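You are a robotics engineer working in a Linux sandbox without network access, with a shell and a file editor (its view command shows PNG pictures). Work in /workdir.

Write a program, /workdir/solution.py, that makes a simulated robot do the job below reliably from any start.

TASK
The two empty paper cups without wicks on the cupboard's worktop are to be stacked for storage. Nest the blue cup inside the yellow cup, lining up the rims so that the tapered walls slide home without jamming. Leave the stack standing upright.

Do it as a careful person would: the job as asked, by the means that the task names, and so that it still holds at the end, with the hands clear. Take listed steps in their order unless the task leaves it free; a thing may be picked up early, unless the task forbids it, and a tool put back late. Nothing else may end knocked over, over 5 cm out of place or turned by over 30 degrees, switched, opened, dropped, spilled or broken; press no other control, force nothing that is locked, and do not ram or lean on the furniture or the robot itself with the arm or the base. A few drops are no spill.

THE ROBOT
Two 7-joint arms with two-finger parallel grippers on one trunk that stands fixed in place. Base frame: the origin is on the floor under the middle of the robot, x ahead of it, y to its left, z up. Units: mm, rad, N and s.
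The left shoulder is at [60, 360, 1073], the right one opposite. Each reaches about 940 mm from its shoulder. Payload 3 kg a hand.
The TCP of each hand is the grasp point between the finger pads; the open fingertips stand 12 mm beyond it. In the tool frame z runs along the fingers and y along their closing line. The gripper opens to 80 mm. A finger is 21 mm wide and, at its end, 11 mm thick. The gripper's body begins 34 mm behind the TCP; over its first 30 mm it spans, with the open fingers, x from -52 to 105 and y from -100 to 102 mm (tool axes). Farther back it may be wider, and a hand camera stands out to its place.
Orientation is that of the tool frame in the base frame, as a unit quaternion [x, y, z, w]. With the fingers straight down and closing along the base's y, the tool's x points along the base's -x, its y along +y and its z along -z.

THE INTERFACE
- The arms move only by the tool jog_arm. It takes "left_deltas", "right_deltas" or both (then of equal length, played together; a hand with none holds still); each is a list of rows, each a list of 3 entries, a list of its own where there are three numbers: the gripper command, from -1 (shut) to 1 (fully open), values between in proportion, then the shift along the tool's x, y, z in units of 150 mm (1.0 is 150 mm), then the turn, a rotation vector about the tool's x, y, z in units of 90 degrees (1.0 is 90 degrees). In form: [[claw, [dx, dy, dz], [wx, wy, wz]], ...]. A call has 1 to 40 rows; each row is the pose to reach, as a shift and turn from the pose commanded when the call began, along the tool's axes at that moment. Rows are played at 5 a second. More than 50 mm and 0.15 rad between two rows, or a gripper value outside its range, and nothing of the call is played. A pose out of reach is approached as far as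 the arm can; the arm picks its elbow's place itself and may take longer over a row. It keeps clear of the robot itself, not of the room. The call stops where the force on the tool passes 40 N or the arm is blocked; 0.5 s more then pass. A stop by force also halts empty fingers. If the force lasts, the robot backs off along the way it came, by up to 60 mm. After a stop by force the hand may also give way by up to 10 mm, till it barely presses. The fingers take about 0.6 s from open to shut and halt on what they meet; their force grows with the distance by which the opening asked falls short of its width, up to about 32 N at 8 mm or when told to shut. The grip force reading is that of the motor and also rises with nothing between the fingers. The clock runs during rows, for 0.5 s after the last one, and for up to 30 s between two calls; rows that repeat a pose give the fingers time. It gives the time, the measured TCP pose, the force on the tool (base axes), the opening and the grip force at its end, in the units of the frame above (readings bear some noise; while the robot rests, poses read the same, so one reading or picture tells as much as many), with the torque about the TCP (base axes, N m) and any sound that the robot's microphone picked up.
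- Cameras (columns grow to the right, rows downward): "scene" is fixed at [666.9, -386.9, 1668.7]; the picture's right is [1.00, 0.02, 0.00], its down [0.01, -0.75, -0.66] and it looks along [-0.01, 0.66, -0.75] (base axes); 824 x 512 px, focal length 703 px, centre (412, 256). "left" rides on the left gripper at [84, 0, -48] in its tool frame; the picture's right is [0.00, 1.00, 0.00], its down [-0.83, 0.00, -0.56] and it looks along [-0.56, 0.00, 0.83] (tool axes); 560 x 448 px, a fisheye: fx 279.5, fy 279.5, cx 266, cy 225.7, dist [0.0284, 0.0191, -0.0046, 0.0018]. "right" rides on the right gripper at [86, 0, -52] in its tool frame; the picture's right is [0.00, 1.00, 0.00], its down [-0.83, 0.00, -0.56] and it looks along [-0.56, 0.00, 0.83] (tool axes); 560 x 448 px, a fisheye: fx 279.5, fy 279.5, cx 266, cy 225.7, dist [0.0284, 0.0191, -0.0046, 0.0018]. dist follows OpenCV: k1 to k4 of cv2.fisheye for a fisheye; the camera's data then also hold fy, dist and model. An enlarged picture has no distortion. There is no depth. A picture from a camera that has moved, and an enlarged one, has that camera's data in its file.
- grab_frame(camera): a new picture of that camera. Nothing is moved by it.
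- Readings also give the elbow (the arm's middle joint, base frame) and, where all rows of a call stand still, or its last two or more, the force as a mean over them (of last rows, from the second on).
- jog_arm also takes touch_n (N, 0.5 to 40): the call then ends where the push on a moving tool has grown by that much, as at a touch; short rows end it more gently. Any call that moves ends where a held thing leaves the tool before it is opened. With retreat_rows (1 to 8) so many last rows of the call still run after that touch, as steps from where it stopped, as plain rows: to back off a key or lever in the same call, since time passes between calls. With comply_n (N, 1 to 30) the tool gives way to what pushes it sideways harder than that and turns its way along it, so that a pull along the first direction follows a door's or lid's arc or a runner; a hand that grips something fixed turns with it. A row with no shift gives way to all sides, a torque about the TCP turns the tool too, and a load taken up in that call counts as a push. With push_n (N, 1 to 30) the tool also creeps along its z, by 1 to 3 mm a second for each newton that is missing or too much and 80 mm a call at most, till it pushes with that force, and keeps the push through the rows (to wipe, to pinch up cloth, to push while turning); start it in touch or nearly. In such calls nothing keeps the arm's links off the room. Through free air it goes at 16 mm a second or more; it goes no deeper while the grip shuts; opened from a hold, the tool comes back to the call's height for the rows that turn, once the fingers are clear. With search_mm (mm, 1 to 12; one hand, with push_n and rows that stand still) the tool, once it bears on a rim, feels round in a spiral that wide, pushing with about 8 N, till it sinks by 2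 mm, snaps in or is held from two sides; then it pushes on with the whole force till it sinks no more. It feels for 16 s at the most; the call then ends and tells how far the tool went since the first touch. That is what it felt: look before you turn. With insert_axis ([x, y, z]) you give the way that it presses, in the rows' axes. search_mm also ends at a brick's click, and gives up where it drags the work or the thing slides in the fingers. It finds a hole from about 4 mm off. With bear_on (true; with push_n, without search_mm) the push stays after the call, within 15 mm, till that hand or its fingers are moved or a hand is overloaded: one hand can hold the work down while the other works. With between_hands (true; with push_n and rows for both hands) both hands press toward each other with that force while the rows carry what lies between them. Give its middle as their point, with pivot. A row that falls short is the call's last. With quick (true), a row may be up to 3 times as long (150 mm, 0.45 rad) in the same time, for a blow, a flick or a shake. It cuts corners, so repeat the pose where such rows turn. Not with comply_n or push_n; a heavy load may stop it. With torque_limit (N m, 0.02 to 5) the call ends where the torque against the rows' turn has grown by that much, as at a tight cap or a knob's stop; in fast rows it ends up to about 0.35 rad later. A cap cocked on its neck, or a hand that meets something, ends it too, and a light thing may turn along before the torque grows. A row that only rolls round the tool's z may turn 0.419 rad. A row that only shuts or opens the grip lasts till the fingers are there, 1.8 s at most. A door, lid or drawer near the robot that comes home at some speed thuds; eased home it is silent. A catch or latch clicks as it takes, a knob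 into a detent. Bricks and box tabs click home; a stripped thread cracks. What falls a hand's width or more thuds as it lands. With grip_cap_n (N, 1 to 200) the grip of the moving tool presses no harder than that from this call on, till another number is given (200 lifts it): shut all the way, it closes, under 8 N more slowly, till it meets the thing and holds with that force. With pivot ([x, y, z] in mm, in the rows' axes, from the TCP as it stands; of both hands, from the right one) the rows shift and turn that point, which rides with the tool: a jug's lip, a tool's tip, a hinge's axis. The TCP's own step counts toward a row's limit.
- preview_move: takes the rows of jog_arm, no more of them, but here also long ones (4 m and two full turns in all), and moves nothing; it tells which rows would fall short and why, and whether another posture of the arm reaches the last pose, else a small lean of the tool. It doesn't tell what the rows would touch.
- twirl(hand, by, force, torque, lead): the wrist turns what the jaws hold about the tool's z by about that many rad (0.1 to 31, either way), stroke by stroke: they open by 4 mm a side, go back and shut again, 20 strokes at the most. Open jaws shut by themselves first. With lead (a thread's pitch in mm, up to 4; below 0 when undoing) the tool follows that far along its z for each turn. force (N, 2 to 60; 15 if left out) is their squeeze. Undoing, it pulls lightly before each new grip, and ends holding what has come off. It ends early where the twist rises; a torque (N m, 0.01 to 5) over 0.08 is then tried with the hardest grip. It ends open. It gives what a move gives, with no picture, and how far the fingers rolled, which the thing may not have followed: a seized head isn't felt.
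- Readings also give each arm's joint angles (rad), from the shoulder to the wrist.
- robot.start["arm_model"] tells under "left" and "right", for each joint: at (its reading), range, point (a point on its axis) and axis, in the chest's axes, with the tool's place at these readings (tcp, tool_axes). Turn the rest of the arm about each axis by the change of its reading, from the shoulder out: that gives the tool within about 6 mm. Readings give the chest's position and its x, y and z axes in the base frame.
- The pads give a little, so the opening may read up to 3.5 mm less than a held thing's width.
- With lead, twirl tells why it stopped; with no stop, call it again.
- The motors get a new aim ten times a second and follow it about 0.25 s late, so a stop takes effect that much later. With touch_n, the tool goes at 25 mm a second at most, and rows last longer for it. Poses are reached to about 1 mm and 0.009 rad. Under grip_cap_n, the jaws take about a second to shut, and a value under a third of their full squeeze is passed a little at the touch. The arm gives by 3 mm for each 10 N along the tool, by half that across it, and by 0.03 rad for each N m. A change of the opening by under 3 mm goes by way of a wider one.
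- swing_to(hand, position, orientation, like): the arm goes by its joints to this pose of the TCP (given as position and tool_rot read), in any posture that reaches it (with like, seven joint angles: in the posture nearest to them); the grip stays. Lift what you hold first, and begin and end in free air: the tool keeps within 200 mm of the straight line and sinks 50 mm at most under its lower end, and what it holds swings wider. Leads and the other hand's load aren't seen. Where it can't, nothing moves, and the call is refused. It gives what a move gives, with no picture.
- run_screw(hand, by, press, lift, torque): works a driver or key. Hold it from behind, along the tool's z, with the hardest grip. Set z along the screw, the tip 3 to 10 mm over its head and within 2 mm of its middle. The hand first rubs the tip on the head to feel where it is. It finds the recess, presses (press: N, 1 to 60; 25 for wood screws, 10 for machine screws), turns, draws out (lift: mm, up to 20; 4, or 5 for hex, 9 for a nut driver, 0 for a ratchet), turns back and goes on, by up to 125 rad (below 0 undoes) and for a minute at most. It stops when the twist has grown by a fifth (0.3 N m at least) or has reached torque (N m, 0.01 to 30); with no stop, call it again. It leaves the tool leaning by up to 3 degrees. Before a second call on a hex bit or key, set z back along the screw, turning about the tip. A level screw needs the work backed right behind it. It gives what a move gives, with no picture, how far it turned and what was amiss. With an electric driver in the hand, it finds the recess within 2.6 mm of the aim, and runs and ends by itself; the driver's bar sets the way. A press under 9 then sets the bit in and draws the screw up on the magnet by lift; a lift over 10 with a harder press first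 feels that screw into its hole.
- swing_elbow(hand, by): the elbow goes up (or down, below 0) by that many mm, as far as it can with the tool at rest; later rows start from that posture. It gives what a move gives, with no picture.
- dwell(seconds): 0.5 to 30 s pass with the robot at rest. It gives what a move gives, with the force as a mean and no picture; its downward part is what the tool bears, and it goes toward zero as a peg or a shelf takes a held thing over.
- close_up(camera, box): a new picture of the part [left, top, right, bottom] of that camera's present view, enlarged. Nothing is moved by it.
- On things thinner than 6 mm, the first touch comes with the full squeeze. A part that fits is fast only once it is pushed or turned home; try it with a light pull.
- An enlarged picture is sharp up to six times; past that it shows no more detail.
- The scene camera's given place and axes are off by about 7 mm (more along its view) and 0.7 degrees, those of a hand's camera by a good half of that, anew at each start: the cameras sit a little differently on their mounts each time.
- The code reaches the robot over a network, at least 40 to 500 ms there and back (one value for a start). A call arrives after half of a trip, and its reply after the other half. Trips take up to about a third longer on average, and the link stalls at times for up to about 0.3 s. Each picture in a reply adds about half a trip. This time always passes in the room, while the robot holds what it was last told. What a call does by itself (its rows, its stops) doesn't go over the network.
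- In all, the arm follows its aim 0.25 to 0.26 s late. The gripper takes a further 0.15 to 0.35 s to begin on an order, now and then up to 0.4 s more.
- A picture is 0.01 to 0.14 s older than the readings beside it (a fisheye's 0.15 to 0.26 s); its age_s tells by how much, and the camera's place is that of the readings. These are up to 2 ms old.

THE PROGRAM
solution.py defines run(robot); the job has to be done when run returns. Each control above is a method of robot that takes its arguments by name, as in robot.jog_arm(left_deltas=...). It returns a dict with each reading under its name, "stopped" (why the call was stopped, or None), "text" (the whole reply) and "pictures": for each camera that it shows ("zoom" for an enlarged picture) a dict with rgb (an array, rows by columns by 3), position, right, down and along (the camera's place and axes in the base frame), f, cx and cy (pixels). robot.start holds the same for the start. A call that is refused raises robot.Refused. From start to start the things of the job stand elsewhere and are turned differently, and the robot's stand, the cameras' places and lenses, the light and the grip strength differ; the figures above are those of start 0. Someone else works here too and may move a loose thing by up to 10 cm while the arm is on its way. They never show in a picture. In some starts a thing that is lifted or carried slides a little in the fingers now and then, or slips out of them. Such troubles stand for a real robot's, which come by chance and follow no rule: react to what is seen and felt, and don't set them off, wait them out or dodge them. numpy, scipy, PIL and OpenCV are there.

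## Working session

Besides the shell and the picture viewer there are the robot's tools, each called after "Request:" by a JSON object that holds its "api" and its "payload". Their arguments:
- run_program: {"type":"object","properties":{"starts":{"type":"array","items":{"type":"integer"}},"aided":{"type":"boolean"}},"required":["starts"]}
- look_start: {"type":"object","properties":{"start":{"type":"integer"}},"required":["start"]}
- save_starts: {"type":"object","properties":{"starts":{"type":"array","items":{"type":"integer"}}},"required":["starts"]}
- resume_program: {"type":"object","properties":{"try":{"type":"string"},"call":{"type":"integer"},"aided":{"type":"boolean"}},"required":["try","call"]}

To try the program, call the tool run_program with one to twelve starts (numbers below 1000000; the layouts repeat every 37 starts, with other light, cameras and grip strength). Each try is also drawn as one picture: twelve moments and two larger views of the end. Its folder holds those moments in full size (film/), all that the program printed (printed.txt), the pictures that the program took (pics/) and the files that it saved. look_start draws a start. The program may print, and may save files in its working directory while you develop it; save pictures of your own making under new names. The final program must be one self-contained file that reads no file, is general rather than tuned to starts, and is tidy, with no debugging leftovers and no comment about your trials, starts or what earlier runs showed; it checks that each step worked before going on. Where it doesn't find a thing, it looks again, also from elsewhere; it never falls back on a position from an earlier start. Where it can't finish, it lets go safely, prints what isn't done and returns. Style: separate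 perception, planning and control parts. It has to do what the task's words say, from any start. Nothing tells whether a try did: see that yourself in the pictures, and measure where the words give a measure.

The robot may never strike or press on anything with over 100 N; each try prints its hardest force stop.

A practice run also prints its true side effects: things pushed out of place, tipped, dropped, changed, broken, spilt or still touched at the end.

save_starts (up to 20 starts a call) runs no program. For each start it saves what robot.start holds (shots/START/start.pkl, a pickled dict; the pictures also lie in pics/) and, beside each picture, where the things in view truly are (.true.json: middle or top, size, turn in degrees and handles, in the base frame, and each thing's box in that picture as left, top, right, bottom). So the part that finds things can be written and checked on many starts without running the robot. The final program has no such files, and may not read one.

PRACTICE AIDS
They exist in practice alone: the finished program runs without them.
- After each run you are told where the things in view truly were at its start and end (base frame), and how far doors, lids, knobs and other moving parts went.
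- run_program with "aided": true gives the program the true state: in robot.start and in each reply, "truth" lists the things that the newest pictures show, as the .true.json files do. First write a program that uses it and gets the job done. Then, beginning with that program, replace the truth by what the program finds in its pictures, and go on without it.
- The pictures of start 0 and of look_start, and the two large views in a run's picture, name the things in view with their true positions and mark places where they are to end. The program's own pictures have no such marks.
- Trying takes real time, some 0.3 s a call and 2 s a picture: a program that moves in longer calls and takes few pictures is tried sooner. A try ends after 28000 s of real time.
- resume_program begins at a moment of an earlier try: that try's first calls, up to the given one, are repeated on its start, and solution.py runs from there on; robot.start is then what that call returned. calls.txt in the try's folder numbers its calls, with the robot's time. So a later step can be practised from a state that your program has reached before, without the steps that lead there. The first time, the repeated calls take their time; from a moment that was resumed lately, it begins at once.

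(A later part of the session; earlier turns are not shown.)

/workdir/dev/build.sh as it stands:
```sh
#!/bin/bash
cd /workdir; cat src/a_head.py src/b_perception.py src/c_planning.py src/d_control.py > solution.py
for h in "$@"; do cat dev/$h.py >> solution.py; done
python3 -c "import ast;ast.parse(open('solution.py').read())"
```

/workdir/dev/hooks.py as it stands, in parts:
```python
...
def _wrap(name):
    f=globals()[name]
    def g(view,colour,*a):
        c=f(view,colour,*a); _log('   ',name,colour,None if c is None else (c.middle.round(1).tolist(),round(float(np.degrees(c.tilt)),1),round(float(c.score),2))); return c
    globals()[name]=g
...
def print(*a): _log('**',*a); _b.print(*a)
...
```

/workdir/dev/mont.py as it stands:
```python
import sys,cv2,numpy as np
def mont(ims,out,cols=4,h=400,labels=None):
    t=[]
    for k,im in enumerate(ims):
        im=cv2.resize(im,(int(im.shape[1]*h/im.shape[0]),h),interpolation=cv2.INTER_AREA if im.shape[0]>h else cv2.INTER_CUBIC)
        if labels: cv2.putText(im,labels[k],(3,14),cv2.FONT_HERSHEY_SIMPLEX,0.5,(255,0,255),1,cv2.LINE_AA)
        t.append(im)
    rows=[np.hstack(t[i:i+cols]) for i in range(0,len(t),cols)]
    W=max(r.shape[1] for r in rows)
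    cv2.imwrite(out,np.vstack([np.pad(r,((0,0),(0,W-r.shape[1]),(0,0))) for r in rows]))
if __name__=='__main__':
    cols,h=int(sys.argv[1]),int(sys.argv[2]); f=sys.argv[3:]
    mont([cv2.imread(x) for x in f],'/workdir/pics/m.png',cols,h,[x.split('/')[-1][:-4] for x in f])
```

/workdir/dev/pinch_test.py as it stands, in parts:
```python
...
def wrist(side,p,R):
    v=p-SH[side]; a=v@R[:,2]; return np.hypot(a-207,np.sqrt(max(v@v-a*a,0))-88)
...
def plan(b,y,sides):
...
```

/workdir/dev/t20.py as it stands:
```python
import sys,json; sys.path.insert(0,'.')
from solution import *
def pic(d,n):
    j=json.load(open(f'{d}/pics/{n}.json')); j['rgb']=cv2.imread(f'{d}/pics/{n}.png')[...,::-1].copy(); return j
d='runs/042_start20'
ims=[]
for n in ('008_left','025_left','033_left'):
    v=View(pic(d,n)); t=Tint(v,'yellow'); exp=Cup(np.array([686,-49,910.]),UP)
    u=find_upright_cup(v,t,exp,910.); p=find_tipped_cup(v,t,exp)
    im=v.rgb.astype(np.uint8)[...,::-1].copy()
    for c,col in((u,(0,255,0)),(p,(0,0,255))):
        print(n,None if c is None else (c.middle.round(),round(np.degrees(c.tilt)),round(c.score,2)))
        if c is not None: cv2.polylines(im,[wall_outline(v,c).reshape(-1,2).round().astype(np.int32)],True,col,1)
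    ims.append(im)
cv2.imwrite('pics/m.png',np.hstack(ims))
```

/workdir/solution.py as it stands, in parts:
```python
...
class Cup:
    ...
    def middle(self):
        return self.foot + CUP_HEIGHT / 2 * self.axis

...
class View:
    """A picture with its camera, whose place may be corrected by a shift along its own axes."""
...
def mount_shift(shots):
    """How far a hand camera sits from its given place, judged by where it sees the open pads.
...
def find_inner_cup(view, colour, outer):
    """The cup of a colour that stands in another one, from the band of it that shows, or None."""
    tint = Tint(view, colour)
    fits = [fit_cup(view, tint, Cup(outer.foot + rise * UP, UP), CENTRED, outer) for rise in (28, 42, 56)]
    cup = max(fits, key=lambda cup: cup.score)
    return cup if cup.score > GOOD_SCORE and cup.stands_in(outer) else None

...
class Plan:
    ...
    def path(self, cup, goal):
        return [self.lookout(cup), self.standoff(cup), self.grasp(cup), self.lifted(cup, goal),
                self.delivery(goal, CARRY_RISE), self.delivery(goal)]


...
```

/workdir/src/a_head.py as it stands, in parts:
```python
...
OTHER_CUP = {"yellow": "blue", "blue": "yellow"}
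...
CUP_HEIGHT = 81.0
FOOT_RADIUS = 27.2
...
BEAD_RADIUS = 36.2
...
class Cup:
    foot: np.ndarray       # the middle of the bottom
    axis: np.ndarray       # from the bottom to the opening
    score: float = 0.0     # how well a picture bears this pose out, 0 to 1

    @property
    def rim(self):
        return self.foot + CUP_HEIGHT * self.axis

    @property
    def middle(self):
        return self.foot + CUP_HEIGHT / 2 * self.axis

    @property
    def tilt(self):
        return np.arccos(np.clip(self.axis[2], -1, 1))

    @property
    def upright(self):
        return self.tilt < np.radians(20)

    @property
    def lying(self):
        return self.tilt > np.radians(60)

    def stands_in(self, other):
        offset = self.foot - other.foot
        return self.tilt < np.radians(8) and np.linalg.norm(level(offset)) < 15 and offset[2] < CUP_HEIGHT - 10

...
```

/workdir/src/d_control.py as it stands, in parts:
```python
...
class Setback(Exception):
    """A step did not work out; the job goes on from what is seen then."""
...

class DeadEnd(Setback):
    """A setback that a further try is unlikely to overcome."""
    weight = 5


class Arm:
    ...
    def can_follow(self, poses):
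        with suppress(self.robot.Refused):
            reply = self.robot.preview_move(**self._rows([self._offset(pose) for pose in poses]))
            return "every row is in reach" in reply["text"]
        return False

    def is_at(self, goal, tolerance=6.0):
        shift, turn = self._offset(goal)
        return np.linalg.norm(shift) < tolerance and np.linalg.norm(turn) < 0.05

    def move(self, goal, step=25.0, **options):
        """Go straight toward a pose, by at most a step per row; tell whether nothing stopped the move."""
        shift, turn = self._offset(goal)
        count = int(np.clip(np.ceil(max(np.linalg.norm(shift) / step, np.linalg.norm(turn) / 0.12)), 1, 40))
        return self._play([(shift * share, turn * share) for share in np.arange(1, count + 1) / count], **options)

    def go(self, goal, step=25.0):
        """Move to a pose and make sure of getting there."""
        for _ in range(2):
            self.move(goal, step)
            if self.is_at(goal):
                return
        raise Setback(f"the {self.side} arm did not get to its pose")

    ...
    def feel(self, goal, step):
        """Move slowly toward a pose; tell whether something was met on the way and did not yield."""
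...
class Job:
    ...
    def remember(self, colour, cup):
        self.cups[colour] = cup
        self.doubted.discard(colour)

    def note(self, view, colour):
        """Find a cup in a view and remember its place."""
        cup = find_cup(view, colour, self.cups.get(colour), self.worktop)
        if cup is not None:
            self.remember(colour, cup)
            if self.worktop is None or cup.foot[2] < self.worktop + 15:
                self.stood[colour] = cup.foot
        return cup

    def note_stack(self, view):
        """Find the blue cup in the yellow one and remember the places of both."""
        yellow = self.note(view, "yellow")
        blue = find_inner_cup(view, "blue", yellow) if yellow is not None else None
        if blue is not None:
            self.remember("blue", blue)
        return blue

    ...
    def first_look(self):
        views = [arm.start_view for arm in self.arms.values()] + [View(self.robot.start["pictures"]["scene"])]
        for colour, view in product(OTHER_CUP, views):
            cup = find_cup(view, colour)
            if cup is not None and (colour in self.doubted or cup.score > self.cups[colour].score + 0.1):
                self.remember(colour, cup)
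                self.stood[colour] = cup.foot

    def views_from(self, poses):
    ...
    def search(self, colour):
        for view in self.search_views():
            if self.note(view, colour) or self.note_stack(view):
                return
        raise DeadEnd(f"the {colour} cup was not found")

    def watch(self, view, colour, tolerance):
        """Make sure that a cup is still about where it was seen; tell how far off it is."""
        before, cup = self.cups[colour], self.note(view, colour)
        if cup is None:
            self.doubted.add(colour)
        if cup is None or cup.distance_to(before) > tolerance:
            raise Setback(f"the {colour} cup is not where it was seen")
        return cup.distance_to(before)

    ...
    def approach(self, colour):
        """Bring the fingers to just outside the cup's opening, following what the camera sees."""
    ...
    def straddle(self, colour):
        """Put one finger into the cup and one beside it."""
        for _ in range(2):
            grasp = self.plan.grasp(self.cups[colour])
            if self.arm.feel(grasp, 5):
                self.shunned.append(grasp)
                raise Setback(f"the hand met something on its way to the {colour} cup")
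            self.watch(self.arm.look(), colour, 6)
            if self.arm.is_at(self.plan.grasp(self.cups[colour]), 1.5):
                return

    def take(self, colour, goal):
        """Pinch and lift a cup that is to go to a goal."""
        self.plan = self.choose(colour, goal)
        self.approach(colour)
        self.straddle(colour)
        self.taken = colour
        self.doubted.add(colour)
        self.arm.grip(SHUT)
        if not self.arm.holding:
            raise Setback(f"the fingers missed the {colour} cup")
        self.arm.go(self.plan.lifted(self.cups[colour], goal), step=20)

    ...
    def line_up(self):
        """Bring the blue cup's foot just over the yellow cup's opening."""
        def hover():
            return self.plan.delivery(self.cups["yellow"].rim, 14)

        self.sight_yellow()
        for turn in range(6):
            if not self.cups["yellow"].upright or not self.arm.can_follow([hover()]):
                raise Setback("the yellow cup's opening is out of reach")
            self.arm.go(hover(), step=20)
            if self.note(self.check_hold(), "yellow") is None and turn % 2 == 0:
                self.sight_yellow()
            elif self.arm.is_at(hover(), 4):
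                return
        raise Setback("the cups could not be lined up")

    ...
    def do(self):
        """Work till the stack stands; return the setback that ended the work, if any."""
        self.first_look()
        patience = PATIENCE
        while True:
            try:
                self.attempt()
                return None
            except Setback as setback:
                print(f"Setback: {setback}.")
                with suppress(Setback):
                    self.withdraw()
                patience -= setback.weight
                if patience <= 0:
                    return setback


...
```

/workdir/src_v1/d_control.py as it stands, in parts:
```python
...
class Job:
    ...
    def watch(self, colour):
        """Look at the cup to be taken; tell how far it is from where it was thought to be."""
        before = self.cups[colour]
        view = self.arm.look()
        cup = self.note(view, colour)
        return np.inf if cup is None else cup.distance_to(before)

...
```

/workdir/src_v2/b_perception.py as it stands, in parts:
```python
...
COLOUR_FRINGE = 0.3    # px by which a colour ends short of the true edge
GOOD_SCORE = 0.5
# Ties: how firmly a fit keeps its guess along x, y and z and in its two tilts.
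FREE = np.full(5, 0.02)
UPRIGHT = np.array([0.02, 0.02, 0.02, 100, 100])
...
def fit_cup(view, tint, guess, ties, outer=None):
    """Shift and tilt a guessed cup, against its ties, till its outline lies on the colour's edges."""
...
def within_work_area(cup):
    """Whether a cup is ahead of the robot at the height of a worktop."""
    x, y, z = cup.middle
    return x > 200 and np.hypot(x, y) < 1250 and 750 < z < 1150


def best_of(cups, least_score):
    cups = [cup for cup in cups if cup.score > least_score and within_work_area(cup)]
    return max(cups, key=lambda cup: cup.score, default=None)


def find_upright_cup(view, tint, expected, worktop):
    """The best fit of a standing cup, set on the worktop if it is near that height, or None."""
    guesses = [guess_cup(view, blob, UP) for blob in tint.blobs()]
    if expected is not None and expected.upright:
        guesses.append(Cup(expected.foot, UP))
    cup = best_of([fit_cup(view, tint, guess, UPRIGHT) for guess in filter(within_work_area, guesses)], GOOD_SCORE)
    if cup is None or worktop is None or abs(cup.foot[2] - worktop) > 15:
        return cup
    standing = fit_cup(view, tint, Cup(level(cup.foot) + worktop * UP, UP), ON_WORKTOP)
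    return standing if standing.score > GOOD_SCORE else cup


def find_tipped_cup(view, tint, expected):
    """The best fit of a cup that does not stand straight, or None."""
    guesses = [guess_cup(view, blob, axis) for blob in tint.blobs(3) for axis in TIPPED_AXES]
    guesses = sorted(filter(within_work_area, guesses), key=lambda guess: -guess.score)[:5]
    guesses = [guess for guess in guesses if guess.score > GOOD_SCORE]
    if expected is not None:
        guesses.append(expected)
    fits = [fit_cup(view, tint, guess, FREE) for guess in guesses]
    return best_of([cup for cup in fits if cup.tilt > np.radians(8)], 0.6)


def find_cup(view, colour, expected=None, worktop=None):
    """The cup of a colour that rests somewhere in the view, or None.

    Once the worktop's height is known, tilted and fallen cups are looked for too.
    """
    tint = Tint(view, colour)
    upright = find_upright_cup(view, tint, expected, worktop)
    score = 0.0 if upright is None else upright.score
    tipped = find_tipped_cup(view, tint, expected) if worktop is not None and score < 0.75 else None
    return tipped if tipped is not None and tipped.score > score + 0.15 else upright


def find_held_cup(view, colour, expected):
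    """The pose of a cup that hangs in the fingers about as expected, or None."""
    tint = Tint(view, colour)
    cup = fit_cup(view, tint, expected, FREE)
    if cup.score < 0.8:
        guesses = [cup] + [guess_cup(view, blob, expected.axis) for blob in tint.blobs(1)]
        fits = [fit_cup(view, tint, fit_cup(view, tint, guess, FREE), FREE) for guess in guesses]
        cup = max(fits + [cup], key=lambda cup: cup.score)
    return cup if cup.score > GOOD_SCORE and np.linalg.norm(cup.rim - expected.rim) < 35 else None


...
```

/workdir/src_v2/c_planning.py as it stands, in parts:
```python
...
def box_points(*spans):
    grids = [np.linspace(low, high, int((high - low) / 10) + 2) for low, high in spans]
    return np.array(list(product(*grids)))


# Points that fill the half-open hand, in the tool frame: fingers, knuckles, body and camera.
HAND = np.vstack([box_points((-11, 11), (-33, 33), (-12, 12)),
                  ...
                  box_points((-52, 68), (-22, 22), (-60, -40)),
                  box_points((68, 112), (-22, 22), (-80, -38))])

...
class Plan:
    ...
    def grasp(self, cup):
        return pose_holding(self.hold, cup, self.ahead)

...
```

```bash
cd /workdir; rm -rf src_v3; cp -r src src_v3; python3 - <<'E'
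def sub(path, old, new):
    s=open(path).read(); assert s.count(old)==1,(path,old,s.count(old)); open(path,'w').write(s.replace(old,new))
a='src/a_head.py'; b='src/b_perception.py'; c='src/c_planning.py'; d='src/d_control.py'
sub(a,'''    @property
    def upright(self):
''','''    @property
    def lowest(self):
        """The height of the cup's lowest point."""
        return min(self.foot[2] - FOOT_RADIUS * np.sin(self.tilt), self.rim[2] - BEAD_RADIUS * np.sin(self.tilt))

    @property
    def straight(self):
        return self.tilt < np.radians(8)

    @property
    def upright(self):
''')
sub(a,'''return self.tilt < np.radians(8) and np.linalg''','''return self.straight and np.linalg''')
sub(b,'''def best_of(cups, least_score):
    cups = [cup for cup in cups if cup.score > least_score and within_work_area(cup)]
''','''def could_rest(cup, worktop):
    """Whether a cup is at a height where the worktop, or another cup on it, could bear it."""
    return worktop is None or -HEIGHT_ERROR < cup.lowest - worktop < CUP_HEIGHT + HEIGHT_ERROR


def best_of(cups, least_score, worktop):
    cups = [cup for cup in cups if cup.score > least_score and within_work_area(cup) and could_rest(cup, worktop)]
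''')
sub(b,'''GOOD_SCORE = 0.5
''','''GOOD_SCORE = 0.5
HEIGHT_ERROR = 25.0    # the most by which a true sighting misjudges a cup's height
''')
sub(b,'''    cup = best_of([fit_cup(view, tint, guess, UPRIGHT) for guess in filter(within_work_area, guesses)], GOOD_SCORE)
''','''    fits = [fit_cup(view, tint, guess, UPRIGHT) for guess in filter(within_work_area, guesses)]
    cup = best_of(fits, GOOD_SCORE, worktop)
''')
sub(b,'def find_tipped_cup(view, tint, expected):','def find_tipped_cup(view, tint, expected, worktop):')
sub(b,'''    return best_of([cup for cup in fits if cup.tilt > np.radians(8)], 0.6)
''','''    return best_of([cup for cup in fits if not cup.straight], 0.6, worktop)
''')
sub(b,'''def find_cup(view, colour, expected=None, worktop=None):
    """The cup of a colour that rests somewhere in the view, or None.

    Once the worktop's height is known, tilted and fallen cups are looked for too.
    """
''','''def find_cup(view, colour, expected=None, worktop=None, may_be_tipped=False):
    """The cup of a colour that rests somewhere in the view, or None.

    A half-hidden cup can pass for a tipped one, so those are only looked for on request.
    """
''')
sub(b,'''    tipped = find_tipped_cup(view, tint, expected) if worktop is not None and score < 0.75 else None
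''','''    tipped = find_tipped_cup(view, tint, expected, worktop) if may_be_tipped and score < 0.75 else None
''')
sub(b,'''def find_held_cup(''','''def find_both_cups(views):
    """The best sighting of each standing cup in some views, leaving out those at an odd height."""
    sightings = [(colour, find_cup(view, colour)) for colour, view in product(OTHER_CUP, views)]
    sightings = [(colour, cup) for colour, cup in sightings if cup is not None]
    heights = [cup.foot[2] for _, cup in sightings]
    cups = {}
    for colour, cup in sightings:
        better = colour not in cups or cup.score > cups[colour].score + 0.1
        if better and abs(cup.foot[2] - np.median(heights)) < HEIGHT_ERROR:
            cups[colour] = cup
    return cups


def find_held_cup(''')
sub(c,'''fingers, knuckles, body and camera.''','''fingers, knuckles, body, camera and wrist.''')
sub(c,'''                  box_points((68, 112), (-22, 22), (-80, -38))])''','''                  box_points((68, 112), (-22, 22), (-80, -38)),
                  box_points((-50, 50), (-50, 50), (-240, -100))])''')
sub(d,'''class DeadEnd(Setback):''','''class Bump(Setback):
    """The hand met something where the way was thought to be free."""
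    weight = 3


class DeadEnd(Setback):''')
sub(d,'''            self.move(goal, step)
            if self.is_at(goal):
''','''            if not self.move(goal, step):
                raise Bump(f"the {self.side} arm was stopped on its way")
            if self.is_at(goal):
''')
sub(d,'''    def note(self, view, colour):
        """Find a cup in a view and remember its place."""
        cup = find_cup(view, colour, self.cups.get(colour), self.worktop)
''','''    def note(self, view, colour, may_be_tipped=False):
        """Find a cup in a view and remember its place."""
        cup = find_cup(view, colour, self.cups.get(colour), self.worktop, may_be_tipped)
''')
sub(d,'''        for colour, view in product(OTHER_CUP, views):
            cup = find_cup(view, colour)
            if cup is not None and (colour in self.doubted or cup.score > self.cups[colour].score + 0.1):
                self.remember(colour, cup)
                self.stood[colour] = cup.foot
''','''        for colour, cup in find_both_cups(views).items():
            self.remember(colour, cup)
            self.stood[colour] = cup.foot
''')
sub(d,'''            if self.note(view, colour) or self.note_stack(view):
''','''            if self.note(view, colour, may_be_tipped=self.worktop is not None) or self.note_stack(view):
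''')
sub(d,'''        before, cup = self.cups[colour], self.note(view, colour)
''','''        before = self.cups[colour]
        cup = self.note(view, colour, may_be_tipped=not before.straight)
''')
sub(d,'''            grasp = self.plan.grasp(self.cups[colour])
            if self.arm.feel(grasp, 5):
                self.shunned.append(grasp)
                raise Setback(f"the hand met something on its way to the {colour} cup")
''','''            if self.arm.feel(self.plan.grasp(self.cups[colour]), 5):
                raise Bump(f"the hand met something on its way to the {colour} cup")
''')
sub(d,'''        self.approach(colour)
        self.straddle(colour)
''','''        try:
            self.approach(colour)
            self.straddle(colour)
        except Bump:
            self.shunned.append(self.plan.grasp(self.cups[colour]))
            raise
''')
sub(d,'''            if not self.cups["yellow"].upright or not self.arm.can_follow([hover()]):
''','''            if not self.arm.can_follow([hover()]):
''')
sub(d,'''                print(f"Setback: {setback}.")
''','''                print(f"Setback: {setback}.")
                if isinstance(setback, (Bump, DeadEnd)):
                    self.doubted.update(OTHER_CUP)
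''')
E
dev/build.sh; sed -i 's/find_tipped_cup(v,t,exp)/find_tipped_cup(v,t,exp,910.)/' dev/t20.py; python3 dev/t20.py; cat dev/t_tip.py; cat dev/t_plan.py; cat dev/topple.py
```

```text
008_left (array([689., -50., 951.]), 0, np.float64(0.95))
008_left None
025_left None
025_left None
033_left (array([689., -50., 950.]), 0, np.float64(0.92))
033_left None
import sys,time; sys.path.insert(0,'dev')
from t_inner import *
for run in sys.argv[1:]:
  n=0
  for f,r,v in load(run):
    T=[t for t in r['truth'] if t['name']=='paper cup']
    if not T or T[0]['tilt']<5 or 'check_hold' in f: continue
    n+=1
    if n>7: break
    t0=time.time(); c=find_cup(v,'blue',None,909.7)
    print(f[9:],T[0]['tilt'],c and ((c.middle-T[0]['centre']).round(1),round(np.degrees(c.tilt)),round(float(c.score),2)),round(time.time()-t0,1))
import sys,numpy,time; numpy.set_printoptions(suppress=True,linewidth=160); sys.path.insert(0,'dev')
exec(''.join(open('src/'+f).read() for f in('a_head.py','b_perception.py','c_planning.py')))
from data import *
if __name__=='__main__':
  for i in starts():
    s,T=start(i); b,y=[Cup(np.array(T[c]['centre'][:2]+[910.]),UP) for c in('blue','yellow')]
    t0=time.time(); P=sorted(pinch_plans(b,y.foot,y),key=lambda p:p.cost); p=P[0]
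    print(i,len(P),round(time.time()-t0,2),p.side,'lean',round(float(np.degrees(np.arctan2(-p.hold.axis[0],-p.hold.axis[2])))),'wall',-np.sign(p.hold.foot[1]),'swing',round(np.degrees(np.arctan2(p.ahead[1],p.ahead[0])-heading_to(p.side,b.foot))),'cost',round(p.cost,1),'clear',clearance(p.grasp(b),y).round(),(p.grasp(b).position-b.rim).round())

_att=Job.attempt
_DIR={629:180,725:120,652:240,631:200,668:90,665:130,709:170,730:100,433:270,410:0}
def _att2(s):
    if not hasattr(s,'_t'):
        yx=[t['top'][0] for t in s.robot.start['truth'] if t['name']=='spare cup'][0]
        d=compass(np.radians(_DIR.get(int(yx),180)))
        s.take('blue',s.cups['yellow'].foot); s._t=1
        a=s.arm; p=a.pose; R=turned(np.cross(UP,d)*np.radians(68))
        q=p.position-35*UP-(40*compass(heading_to(a.side,p.position)) if p.position[0]>770 else 0)
        a.move(Pose(q,R@p.axes)); a.opening=70; a.move(a.pose); a.move(a.pose.shifted(-50*a.pose.axes[:,2])); a.move(p)
        s.robot.dwell(seconds=3)
        r=s.robot.grab_frame(camera=a.side); print([(t['centre'],t['tilt']) for t in r['truth'] if t['name']=='paper cup'])
        s.doubted.add('blue'); raise Setback('toppled on purpose')
    _att(s)
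Job.attempt=_att2
```

```bash
cd /workdir; cat dev/t_inner.py | head -20; cat > dev/t_all.py <<'E'
import sys,glob,pickle,time; sys.path.insert(0,'.')
from solution import *
from multiprocessing import Pool
def load(run):
    fs=sorted(glob.glob(run+'/v*.pkl')); R=[pickle.load(open(f,'rb')) for f in fs]; sh={}; out=[]
    for f,r in zip(fs,R):
        s=r['side']
        if s=='scene' or not r['truth']: continue
        if s not in sh and r['arm'][s+'_gripper_width']>79:
            sh[s]=mount_shift([(r['pictures'][s],np.array(r['arm'][s+'_position']),Rotation.from_quat(r['arm'][s+'_tool_rot']).as_matrix())])
        out.append((f,r,View(r['pictures'][s],sh.get(s,(0,0,0)))))
    return out
def job(run):
    res=[]; seen=set()
    for f,r,v in load(run):
        kind=f.split('_',2)[2][:-4]
        if kind.startswith('_') or kind in('seat','push_home'): continue
        T=[t for t in r['truth'] if t['name']=='paper cup']; Y=[t['top'] for t in r['truth'] if t['name']=='spare cup']
        nested=len(T)==2 and np.hypot(*(np.array(T[0]['centre'])-T[1]['centre'])[:2])<8 and abs(T[0]['centre'][2]-T[1]['centre'][2])<45
        if nested and 'n' in seen: continue
        if nested: seen.add('n')
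        for col in OTHER_CUP:
            for tip in (False,True):
                c=find_cup(v,col,None,910.,tip)
                if c is None: continue
                e=min([np.linalg.norm(c.middle-t['centre']) for t in T] or [999])
                if e>12 or (nested and col=='blue'): res.append((f[5:],col,'tip' if tip else 'up','nested' if nested else '',round(e),c.middle.round().tolist(),round(np.degrees(c.tilt)),round(float(c.score),2)))
                if col=='yellow' and not tip and kind!='check_hold':
                    i=find_inner_cup(v,'blue',c)
                    if (i is not None)!=nested: res.append((f[5:],'inner',nested,i and (i.middle.round().tolist(),round(float(i.score),2)),[t['centre'] for t in T]))
        res.append(None)
    return res
if __name__=='__main__':
    runs=[d for p in sys.argv[1:] for d in sorted(glob.glob(f'runs/{p}_*'))]; n=0
    with Pool(4) as p:
        for res in p.imap(job,runs):
            for x in res:
                if x is None: n+=1
                else: print(*x)
    print(n,'pictures')
E
nproc; time OMP_NUM_THREADS=1 timeout 560 python3 dev/t_all.py 041 029 028 027 2>&1 | cut -c1-200 | tail -60
```

```text
import sys,glob,pickle; sys.path.insert(0,'.'); sys.path.insert(0,'dev')
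from solution import *
from mont import mont
def load(run):
    fs=sorted(glob.glob(run+'/v*.pkl')); R=[pickle.load(open(f,'rb')) for f in fs]; r=R[0]; s=r['side']
    sh=mount_shift([(r['pictures'][s],np.array(r['arm'][s+'_position']),Rotation.from_quat(r['arm'][s+'_tool_rot']).as_matrix())])
    return [(f,r,View(r['pictures'][s],sh)) for f,r in zip(fs,R) if s in r['pictures']]
if __name__=='__main__':
  ims=[]
  for run in sorted(glob.glob('runs/017_*')+glob.glob('runs/02[0]_*')+glob.glob('runs/019_*')):
    L=load(run); f,r,v=L[-1]
    T=sorted([t['centre'] for t in r['truth'] if t['name']=='paper cup'],key=lambda c:c[2])
    y=find_cup(v,'yellow',None,910); b=find_inner_cup(v,'blue',y) if y else None; fb=find_cup(v,'blue',None,910)
    print(run[5:],None if y is None else ((y.middle-T[0]).round(1),round(y.score,2)),None if b is None else ((b.middle-T[1]).round(1),round(b.score,2)),T[1][2]-T[0][2],fb and (fb.middle.round(),round(fb.score,2)))
    im=v.rgb.astype(np.uint8).copy()
    if b:
        for p in wall_outline(v,b,y).reshape(-1,2): cv2.circle(im,tuple(p.round().astype(int)),1,(255,0,0),-1)
    ims.append(im)
  cv2.imwrite('/tmp/m.png',np.vstack([np.hstack(ims[-3:]),np.hstack(ims[:3])])[...,::-1])
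2
027_start82/v18_views_from.pkl blue tip  20 [709.0, -179.0, 1029.0] 37 0.6
027_start82/v21_views_from.pkl yellow up  68 [736.0, -159.0, 951.0] 0 0.92
027_start82/v21_views_from.pkl inner False ([738.0, -161.0, 984.0], 0.58) [[717.0, -167.0, 1015.0]]
027_start82/v21_views_from.pkl yellow tip  68 [736.0, -159.0, 951.0] 0 0.92
027_start82/v25_views_from.pkl blue tip  18 [706.0, -174.0, 1027.0] 39 0.61
027_start82/v35_views_from.pkl blue tip  21 [709.0, -179.0, 1029.0] 38 0.62
027_start82/v38_views_from.pkl yellow up  68 [736.0, -158.0, 951.0] 0 0.92
027_start82/v38_views_from.pkl inner False ([738.0, -161.0, 984.0], 0.58) [[717.0, -167.0, 1015.0]]
027_start82/v38_views_from.pkl yellow tip  68 [736.0, -158.0, 951.0] 0 0.92
027_start82/v52_views_from.pkl blue tip  19 [709.0, -179.0, 1029.0] 37 0.61
027_start87/v09_check_hold.pkl blue up  14 [587.0, 104.0, 1048.0] 0 0.51
303 pictures
real	7m18.009s
user	13m2.448s
sys	0m4.773s
```

```bash
cd /workdir; sed -i 's/def g(view,colour,\*a):/def g(view,colour,*a,**k):/; s/c=f(view,colour,\*a);/c=f(view,colour,*a,**k);/' dev/hooks.py; dev/build.sh hooks; for d in runs/02[3-6]_*; do echo "$d: $(head -c 330 $d/printed.txt | tr '\n' '|')"; done
```

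```text
runs/023_start42: Setback: the blue cup is not where it was seen.|[([622.0, 55.0, 950.0], 0), ([629.0, -74.0, 950.0], 0)]|Setback: toppled on purpose.|Done: the blue cup is nested in the yellow one, and the stack stands upright.|
runs/023_start45: [([753.0, 123.0, 950.0], 0), ([725.0, -158.0, 950.0], 0)]|Setback: toppled on purpose.|Done: the blue cup is nested in the yellow one, and the stack stands upright.|
runs/023_start46: Setback: the blue cup is not where it was seen.|[([745.0, 166.0, 950.0], 0), ([652.0, -12.0, 950.0], 0)]|Setback: toppled on purpose.|Done: the blue cup is nested in the yellow one, and the stack stands upright.|
runs/023_start50: [([301.0, 356.0, 32.0], 84), ([665.0, -81.0, 950.0], 0)]|Setback: toppled on purpose.|Setback: the blue cup was not found.|Setback: the blue cup was not found.|Setback: the blue cup was not found.|Setback: the blue cup was not found.|Not done: the blue cup could not be nested home in the yellow one.|
runs/024_start42: Setback: the blue cup is not where it was seen.|[([722.0, 77.0, 942.0], 84), ([629.0, -74.0, 950.0], 0)]|Setback: toppled on purpose.|Setback: the cup slipped out of the fingers.|Setback: the cup slipped out of the fingers.|Setback: the blue cup is not where it was seen.|Setback: no grasp of the blue cup is within reach.|Setback
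runs/024_start45: Setback: the blue cup is not where it was seen.|[([806.0, 23.0, 950.0], 0), ([725.0, -158.0, 950.0], 0)]|Setback: toppled on purpose.|Done: the blue cup is nested in the yellow one, and the stack stands upright.|
runs/024_start46: [([779.0, 335.0, 959.0], 38)]|Setback: toppled on purpose.|Setback: the blue cup was not found.|Setback: the blue cup was not found.|Setback: the blue cup was not found.|Setback: the blue cup was not found.|Not done: the blue cup could not be nested home in the yellow one.|
runs/025_start38: [([797.0, 202.0, 950.0], 0), ([631.0, -202.0, 950.0], 0)]|Setback: toppled on purpose.|Setback: the cup slipped out of the fingers.|Setback: the blue cup is not where it was seen.|Setback: the cup slipped out of the fingers.|Setback: the cup slipped out of the fingers.|Done: the blue cup is nested in the yellow one, and the stac
runs/025_start45: Setback: the blue cup is not where it was seen.|[([740.0, 18.0, 950.0], 0), ([725.0, -158.0, 950.0], 0)]|Setback: toppled on purpose.|Done: the blue cup is nested in the yellow one, and the stack stands upright.|
runs/025_start46: Setback: the blue cup is not where it was seen.|[([790.0, 471.0, 950.0], 0)]|Setback: toppled on purpose.|Done: the blue cup is nested in the yellow one, and the stack stands upright.|
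runs/025_start47: [([563.0, -396.0, 950.0], 0), ([433.0, -359.0, 950.0], 0)]|Setback: toppled on purpose.|Done: the blue cup is nested in the yellow one, and the stack stands upright.|
runs/026_start38: Setback: the blue cup is not where it was seen.||Setback: the cup slipped out of the fingers.|16/3 16/3 16/3 16/3 16/3 15/6|Setback: the cup slipped out of the fingers.|Setback: the cup slipped out of the fingers.|16/3 16/3|Setback: carried.|Done: the blue cup is nested in the yellow one, and the stack stands upright.|
runs/026_start42: |Setback: the cup slipped out of the fingers.|Setback: the cup slipped out of the fingers.|Setback: the cup slipped out of the fingers.|16/1 17/1 17/1 17/1 16/4 16/7 16/6 16/7 16/7|Setback: carried.|Done: the blue cup is nested in the yellow one, and the stack stands upright.|
runs/026_start51: 16/1 16/1 16/5 16/5 16/5|Setback: the cup slipped out of the fingers.|15/1 15/1 15/1|Setback: the cup slipped out of the fingers.|Done: the blue cup is nested in the yellow one, and the stack stands upright.|
```

Request:
{"api": "run_program", "payload": {"starts": [20,57,94], "aided": true}}

```text
start 20: the program ran to its end; ended at 119 s after 63 calls; force stops 0; side effects: none; picture: runs/043_start20/film.png
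truly, at the start (base frame, mm): paper cup middle [679.0, 98.0, 950.0], turned -176.0 degrees; spare cup top [686.0, -49.0, 915.0], turned 114.0 degrees; index card middle [597.0, 350.0, 911.0], turned -93.0 degrees; paper cup middle [686.0, -49.0, 950.0], turned 114.0 degrees; index card middle [597.0, 180.0, 911.0], turned -91.0 degrees; box lid middle [887.0, -160.0, 982.0], turned -89.0 degrees
truly, at the end (base frame, mm): paper cup middle [686.0, -48.0, 978.0], turned 176.0 degrees; spare cup top [686.0, -48.0, 915.0], turned 108.0 degrees; index card middle [597.0, 350.0, 911.0], turned -93.0 degrees
truly, parts that move: dial turns from 0 (shut) to 355 (open) degrees: 0 at the start, 0 to 0 on the way, 0 at the end
Setback: the blue cup is not where it was seen.
Done: the blue cup is nested in the yellow one, and the stack stands upright.

start 57: the program ran to its end; ended at 173 s after 101 calls; force stops 0; side effects: none; picture: runs/043_start57/film.png
truly, at the start (base frame, mm): paper cup middle [679.0, 98.0, 950.0], turned -176.0 degrees; spare cup top [686.0, -49.0, 915.0], turned 114.0 degrees; index card middle [597.0, 180.0, 911.0], turned -91.0 degrees; paper cup middle [686.0, -49.0, 950.0], turned 114.0 degrees; index card middle [597.0, 350.0, 911.0], turned -93.0 degrees
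truly, at the end (base frame, mm): paper cup middle [686.0, -50.0, 978.0], turned 174.0 degrees; spare cup top [686.0, -50.0, 915.0], turned 107.0 degrees; index card middle [597.0, 350.0, 911.0], turned -93.0 degrees
truly, parts that move: dial turns from 0 (shut) to 355 (open) degrees: 0 at the start, 0 to 0 on the way, 0 at the end
Done: the blue cup is nested in the yellow one, and the stack stands upright.

start 94: the program ran to its end; ended at 126 s after 82 calls; force stops 0; side effects: none; picture: runs/043_start94/film.png
truly, at the start (base frame, mm): paper cup middle [679.0, 98.0, 950.0], turned -176.0 degrees; spare cup top [686.0, -49.0, 915.0], turned 114.0 degrees; index card middle [597.0, 350.0, 911.0], turned -93.0 degrees; paper cup middle [686.0, -49.0, 950.0], turned 114.0 degrees; index card middle [597.0, 180.0, 911.0], turned -91.0 degrees; box lid middle [887.0, -160.0, 982.0], turned -89.0 degrees; seedless watermelon candle middle [690.0, 580.0, 947.0], turned 180.0 degrees; gift box middle [887.0, -160.0, 946.0], turned -89.0 degrees; rubber stamp middle [850.0, 400.0, 942.0], turned -90.0 degrees; ink pad middle [850.0, 280.0, 917.0], turned -90.0 degrees
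truly, at the end (base frame, mm): paper cup middle [685.0, -50.0, 978.0], turned 173.0 degrees; spare cup top [685.0, -50.0, 915.0], turned 106.0 degrees; index card middle [597.0, 350.0, 911.0], turned -93.0 degrees
truly, parts that move: dial turns from 0 (shut) to 355 (open) degrees: 0 at the start, 0 to 0 on the way, 0 at the end
Done: the blue cup is nested in the yellow one, and the stack stands upright.
```

```bash
cd /workdir; for s in 57 94; do grep -A3 "find_held" runs/043_start$s/log.txt | cut -c1-130 | head -24; echo; done
```

```text
    find_held_cup blue ([677.3, 61.0, 1054.4], 0.4, 0.97)
    find_cup yellow None
31.7 line_up>sight_yellow>go l [702.5, -23.3, 1093.7] F [0.7, 0.0, 0.2] w 5.5 9.0  
  pic 5 [([685.0, -51.0, 1058.0], 0, 173.0), ([686.0, -49.0, 950.0], 0, 114.0)]
    find_held_cup blue ([685.4, -51.9, 1056.8], 0.1, 0.97)
    find_cup yellow ([685.4, -49.5, 950.5], 0.0, 0.88)
35.5 line_up>go l [702.1, -20.8, 1082.4] F [0.0, 0.6, 0.4] w 5.5 8.4  
  pic 6 [([685.0, -49.0, 1047.0], 0, 173.0), ([686.0, -49.0, 950.0], 0, 114.0)]
    find_held_cup blue ([685.5, -49.0, 1046.0], 0.1, 0.96)
    find_cup yellow ([685.7, -49.3, 950.6], 0.0, 0.89)
39.4 lower_in>go l [702.5, -20.8, 1076.2] F [-0.8, 0.2, -0.2] w 5.5 8.6  
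42.0 lower_in>feel l [702.4, -21.2, 1025.6] F [0.9, 0.1, 0.7] w 5.5 8.6  

    find_held_cup blue ([675.0, 60.0, 1056.6], 0.7, 0.95)
    find_cup yellow None
29.3 line_up>sight_yellow>go l [702.7, -22.8, 1090.9] F [0.1, 0.4, 0.7] w 5.3 8.8  
  pic 5 [([686.0, -50.0, 1057.0], 1, 173.0), ([686.0, -49.0, 950.0], 0, 114.0)]
    find_held_cup blue ([685.3, -50.3, 1056.7], 0.2, 0.87)
    find_cup yellow ([684.3, -48.8, 950.4], 0.0, 0.89)
32.3 line_up>go l [701.9, -20.9, 1080.1] F [0.0, 0.2, 1.3] w 5.3 8.8  
  pic 6 [([685.0, -49.0, 1046.0], 1, 173.0), ([686.0, -49.0, 950.0], 0, 114.0)]
    find_held_cup blue ([684.9, -49.4, 1044.9], 0.3, 0.92)
    find_cup yellow ([684.5, -48.9, 950.5], 0.0, 0.92)
35.9 lower_in>go l [701.1, -20.5, 1075.1] F [-0.2, 0.1, 0.3] w 5.3 9.1  
38.5 lower_in>feel l [700.7, -21.1, 1025.3] F [-0.2, -0.1, 0.5] w 5.3 8.6  
```

```bash
cd /workdir; dev/build.sh hooks drop; echo ok
```

```text
ok
```

Request:
{"api": "run_program", "payload": {"starts": [87,77,82,79], "aided": true}}

```text
start 87: the program ran to its end; ended at 251 s after 141 calls; force stops 0; side effects: none; picture: runs/044_start87/film.png
truly, at the start (base frame, mm): paper cup middle [571.0, 113.0, 950.0], turned 103.0 degrees; spare cup top [665.0, -81.0, 915.0], turned -110.0 degrees; paper cup middle [665.0, -81.0, 950.0], turned -110.0 degrees; index card middle [660.0, 314.0, 911.0], turned -93.0 degrees; index card middle [660.0, 144.0, 911.0], turned -91.0 degrees; box lid middle [950.0, -196.0, 982.0], turned -89.0 degrees; ink pad middle [850.0, 330.0, 917.0], turned -90.0 degrees
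truly, at the end (base frame, mm): paper cup middle [664.0, -83.0, 978.0], turned -58.0 degrees; spare cup top [664.0, -83.0, 915.0], turned -103.0 degrees
truly, parts that move: right craft cupboard cupboard door turns from 0 (shut) to 94 (open) degrees: 0 at the start, 0 to 0 on the way, 0 at the end
50 [([639.0, 9.0, 942.0], 84), ([665.0, -81.0, 950.0], 0)]
Setback: dropped on purpose.
Done: the blue cup is nested in the yellow one, and the stack stands upright.

start 77: the program ran to its end; ended at 285 s after 162 calls; force stops 0; side effects: none; picture: runs/044_start77/film.png
truly, at the start (base frame, mm): paper cup middle [740.0, -5.0, 950.0], turned 5.0 degrees; spare cup top [668.0, -149.0, 915.0], turned 50.0 degrees; index card middle [591.0, 180.0, 911.0], turned -91.0 degrees; paper cup middle [668.0, -149.0, 950.0], turned 50.0 degrees; box lid middle [881.0, 40.0, 982.0], turned -86.0 degrees; index card middle [591.0, 350.0, 911.0], turned -92.0 degrees; gift box middle [881.0, 40.0, 946.0], turned -86.0 degrees; ink pad middle [850.0, 280.0, 917.0], turned -90.0 degrees; box lid middle [881.0, -160.0, 982.0], turned -89.0 degrees; rubber stamp middle [850.0, 400.0, 942.0], turned -90.0 degrees
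truly, at the end (base frame, mm): paper cup middle [670.0, -150.0, 978.0], turned -30.0 degrees; spare cup top [670.0, -150.0, 915.0], turned 60.0 degrees; index card middle [591.0, 350.0, 911.0], turned -92.0 degrees
truly, parts that move: dial turns from 0 (shut) to 355 (open) degrees: 0 at the start, 0 to 0 on the way, 0 at the end
38 [([687.0, -95.0, 1026.0], 22), ([668.0, -149.0, 950.0], 0)]
Setback: dropped on purpose.
Setback: the cup slipped out of the fingers.
Setback: the hand met something on its way to the blue cup.
Done: the blue cup is nested in the yellow one, and the stack stands upright.

start 82: the program ran to its end; ended at 168 s after 96 calls; force stops 0; side effects: none; picture: runs/044_start82/film.png
truly, at the start (base frame, mm): paper cup middle [789.0, 60.0, 950.0], turned -16.0 degrees; spare cup top [725.0, -158.0, 915.0], turned -83.0 degrees; index card middle [752.0, 230.0, 911.0], turned -91.0 degrees; paper cup middle [725.0, -158.0, 950.0], turned -83.0 degrees; index card middle [752.0, 400.0, 911.0], turned -93.0 degrees; ink pad middle [850.0, 330.0, 917.0], turned -90.0 degrees
truly, at the end (base frame, mm): paper cup middle [729.0, -153.0, 978.0], turned -27.0 degrees; spare cup top [729.0, -153.0, 915.0], turned -94.0 degrees
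truly, parts that move: dial turns from 0 (shut) to 355 (open) degrees: 0 at the start, 0 to 0 on the way, 0 at the end
12 [([725.0, -156.0, 985.0], 0), ([725.0, -156.0, 950.0], 0)]
Setback: dropped on purpose.
Done: the blue cup is nested in the yellow one, and the stack stands upright.

start 79: the program ran to its end; ended at 216 s after 137 calls; force stops 0; side effects: none; picture: runs/044_start79/film.png
truly, at the start (base frame, mm): paper cup middle [738.0, 124.0, 950.0], turned -36.0 degrees; spare cup top [629.0, -74.0, 915.0], turned 23.0 degrees; paper cup middle [629.0, -74.0, 950.0], turned 23.0 degrees; index card middle [710.0, 339.0, 911.0], turned -91.0 degrees
truly, at the end (base frame, mm): paper cup middle [631.0, -74.0, 978.0], turned -52.0 degrees; spare cup top [631.0, -74.0, 915.0], turned 16.0 degrees
truly, parts that move: dial turns from 0 (shut) to 355 (open) degrees: 0 at the start, 0 to 0 on the way, 0 at the end
4 [([621.0, -77.0, 1015.0], 28), ([631.0, -73.0, 950.0], 0)]
Setback: dropped on purpose.
Done: the blue cup is nested in the yellow one, and the stack stands upright.
```

```bash
cd /workdir; dev/build.sh hooks
```

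```text
(no output)
```

Request:
{"api": "run_program", "payload": {"starts": [60,63,64,66,111,112,116,118,124,128], "aided": true}}

```text
start 60: the program ran to its end; ended at 91 s after 59 calls; force stops 0; side effects: none; picture: runs/045_start60/film.png
truly, at the start (base frame, mm): paper cup middle [625.0, 204.0, 950.0], turned 175.0 degrees; spare cup top [684.0, -142.0, 915.0], turned -172.0 degrees; paper cup middle [684.0, -142.0, 950.0], turned -172.0 degrees; index card middle [660.0, 350.0, 911.0], turned -91.0 degrees; ink pad middle [850.0, 330.0, 917.0], turned -90.0 degrees; box lid middle [950.0, 210.0, 982.0], turned -86.0 degrees
truly, at the end (base frame, mm): paper cup middle [684.0, -143.0, 979.0], turned 163.0 degrees; spare cup top [684.0, -143.0, 915.0], turned -175.0 degrees
truly, parts that move: dial turns from 0 (shut) to 355 (open) degrees: 0 at the start, 0 to 0 on the way, 0 at the end
Done: the blue cup is nested in the yellow one, and the stack stands upright.

start 63: the program ran to its end; ended at 173 s after 116 calls; force stops 0; side effects: none; picture: runs/045_start63/film.png
truly, at the start (base frame, mm): paper cup middle [648.0, -125.0, 950.0], turned 45.0 degrees; spare cup top [798.0, -200.0, 915.0], turned 143.0 degrees; index card middle [710.0, 135.0, 911.0], turned -91.0 degrees; index card middle [710.0, 305.0, 911.0], turned -92.0 degrees
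truly, at the end (base frame, mm): paper cup middle [799.0, -202.0, 978.0], turned 33.0 degrees; spare cup top [799.0, -202.0, 915.0], turned 145.0 degrees
Setback: the blue cup is not seen in the yellow one.
Setback: the blue cup is not seen in the yellow one.
Setback: the blue cup is not where it was seen.
Done: the blue cup is nested in the yellow one, and the stack stands upright.

start 64: the program ran to its end; ended at 95 s after 63 calls; force stops 0; side effects: none; picture: runs/045_start64/film.png
truly, at the start (base frame, mm): paper cup middle [821.0, -101.0, 950.0], turned -78.0 degrees; spare cup top [591.0, -118.0, 915.0], turned -29.0 degrees; index card middle [660.0, 279.0, 911.0], turned -93.0 degrees; index card middle [660.0, 109.0, 911.0], turned -91.0 degrees; paper cup middle [591.0, -118.0, 950.0], turned -29.0 degrees; ink pad middle [850.0, 280.0, 917.0], turned -90.0 degrees; rubber stamp middle [850.0, 400.0, 942.0], turned -90.0 degrees
truly, at the end (base frame, mm): paper cup middle [593.0, -117.0, 978.0], turned -72.0 degrees; spare cup top [593.0, -117.0, 915.0], turned -27.0 degrees
Done: the blue cup is nested in the yellow one, and the stack stands upright.

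start 66: the program ran to its end; ended at 108 s after 63 calls; force stops 0; side effects: none; picture: runs/045_start66/film.png
truly, at the start (base frame, mm): paper cup middle [637.0, 31.0, 950.0], turned 133.0 degrees; spare cup top [687.0, -112.0, 915.0], turned -128.0 degrees; index card middle [579.0, 230.0, 911.0], turned -91.0 degrees; index card middle [579.0, 400.0, 911.0], turned -93.0 degrees; box lid middle [869.0, 90.0, 982.0], turned -86.0 degrees; ink pad middle [850.0, 330.0, 917.0], turned -90.0 degrees; paper cup middle [687.0, -112.0, 950.0], turned -128.0 degrees; gift box middle [869.0, 90.0, 946.0], turned -86.0 degrees; rubber stamp middle [850.0, 450.0, 942.0], turned -90.0 degrees
truly, at the end (base frame, mm): paper cup middle [687.0, -113.0, 978.0], turned 120.0 degrees; spare cup top [687.0, -113.0, 915.0], turned -128.0 degrees; index card middle [579.0, 400.0, 911.0], turned -93.0 degrees; index card middle [579.0, 230.0, 911.0], turned -91.0 degrees
Done: the blue cup is nested in the yellow one, and the stack stands upright.

start 111: the program ran to its end; ended at 89 s after 59 calls; force stops 0; side effects: none; picture: runs/045_start111/film.png
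truly, at the start (base frame, mm): paper cup middle [607.0, 55.0, 950.0], turned -103.0 degrees; spare cup top [730.0, 68.0, 915.0], turned 90.0 degrees; index card middle [715.0, 230.0, 911.0], turned -91.0 degrees; paper cup middle [730.0, 68.0, 950.0], turned 90.0 degrees; index card middle [715.0, 400.0, 911.0], turned -93.0 degrees
truly, at the end (base frame, mm): paper cup middle [730.0, 68.0, 979.0], turned -95.0 degrees; spare cup top [730.0, 68.0, 915.0], turned 85.0 degrees
truly, parts that move: dial turns from 0 (shut) to 355 (open) degrees: 0 at the start, 0 to 0 on the way, 0 at the end
Done: the blue cup is nested in the yellow one, and the stack stands upright.

start 112: the program ran to its end; ended at 167 s after 101 calls; force stops 0; side effects: none; picture: runs/045_start112/film.png
truly, at the start (base frame, mm): paper cup middle [747.0, 161.0, 950.0], turned 99.0 degrees; spare cup top [631.0, -202.0, 915.0], turned -50.0 degrees; paper cup middle [631.0, -202.0, 950.0], turned -50.0 degrees; index card middle [661.0, 180.0, 911.0], turned -91.0 degrees; index card middle [661.0, 350.0, 911.0], turned -93.0 degrees
truly, at the end (base frame, mm): paper cup middle [629.0, -204.0, 978.0], turned 79.0 degrees; spare cup top [629.0, -204.0, 915.0], turned -56.0 degrees
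truly, parts that move: dial turns from 0 (shut) to 355 (open) degrees: 0 at the start, 0 to 0 on the way, 0 at the end
Setback: the blue cup is not where it was seen.
Done: the blue cup is nested in the yellow one, and the stack stands upright.

start 116: the program ran to its end; ended at 195 s after 127 calls; force stops 0; side effects: none; picture: runs/045_start116/film.png
truly, at the start (base frame, mm): paper cup middle [738.0, 124.0, 950.0], turned -36.0 degrees; spare cup top [629.0, -74.0, 915.0], turned 23.0 degrees; index card middle [710.0, 339.0, 911.0], turned -91.0 degrees; paper cup middle [629.0, -74.0, 950.0], turned 23.0 degrees; index card middle [710.0, 509.0, 911.0], turned -92.0 degrees
truly, at the end (base frame, mm): paper cup middle [631.0, -74.0, 978.0], turned -51.0 degrees; spare cup top [631.0, -74.0, 915.0], turned 17.0 degrees
truly, parts that move: dial turns from 0 (shut) to 355 (open) degrees: 0 at the start, 0 to 0 on the way, 0 at the end
Setback: the cup slipped out of the fingers.
Setback: the cup slipped out of the fingers.
Done: the blue cup is nested in the yellow one, and the stack stands upright.

start 118: the program ran to its end; ended at 111 s after 62 calls; force stops 0; side effects: none; picture: runs/045_start118/film.png
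truly, at the start (base frame, mm): paper cup middle [801.0, 216.0, 950.0], turned -134.0 degrees; spare cup top [777.0, 34.0, 915.0], turned 56.0 degrees; index card middle [660.0, 312.0, 911.0], turned -91.0 degrees; paper cup middle [777.0, 34.0, 950.0], turned 56.0 degrees; index card middle [660.0, 482.0, 911.0], turned -93.0 degrees; box lid middle [950.0, -28.0, 982.0], turned -89.0 degrees
truly, at the end (base frame, mm): paper cup middle [775.0, 34.0, 978.0], turned -147.0 degrees; spare cup top [775.0, 34.0, 915.0], turned 55.0 degrees
truly, parts that move: dial turns from 0 (shut) to 355 (open) degrees: 0 at the start, 0 to 0 on the way, 0 at the end
Done: the blue cup is nested in the yellow one, and the stack stands upright.

start 124: the program ran to its end; ended at 108 s after 70 calls; force stops 0; side effects: none; picture: runs/045_start124/film.png
truly, at the start (base frame, mm): paper cup middle [571.0, 113.0, 950.0], turned 103.0 degrees; spare cup top [665.0, -81.0, 915.0], turned -110.0 degrees; index card middle [660.0, 314.0, 911.0], turned -93.0 degrees; index card middle [660.0, 144.0, 911.0], turned -91.0 degrees; paper cup middle [665.0, -81.0, 950.0], turned -110.0 degrees
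truly, at the end (base frame, mm): paper cup middle [665.0, -82.0, 979.0], turned 100.0 degrees; spare cup top [665.0, -82.0, 915.0], turned -103.0 degrees
Setback: the blue cup is not where it was seen.
Done: the blue cup is nested in the yellow one, and the stack stands upright.

start 128: the program ran to its end; ended at 164 s after 101 calls; force stops 0; side effects: none; picture: runs/045_start128/film.png
truly, at the start (base frame, mm): paper cup middle [710.0, 121.0, 950.0], turned -14.0 degrees; spare cup top [689.0, -187.0, 915.0], turned -88.0 degrees; index card middle [660.0, 317.0, 911.0], turned -91.0 degrees; paper cup middle [689.0, -187.0, 950.0], turned -88.0 degrees
truly, at the end (base frame, mm): paper cup middle [691.0, -188.0, 981.0], turned -36.0 degrees; spare cup top [691.0, -188.0, 915.0], turned -84.0 degrees
truly, parts that move: dial turns from 0 (shut) to 355 (open) degrees: 0 at the start, 0 to 0 on the way, 0 at the end
Done: the blue cup is nested in the yellow one, and the stack stands upright.
```

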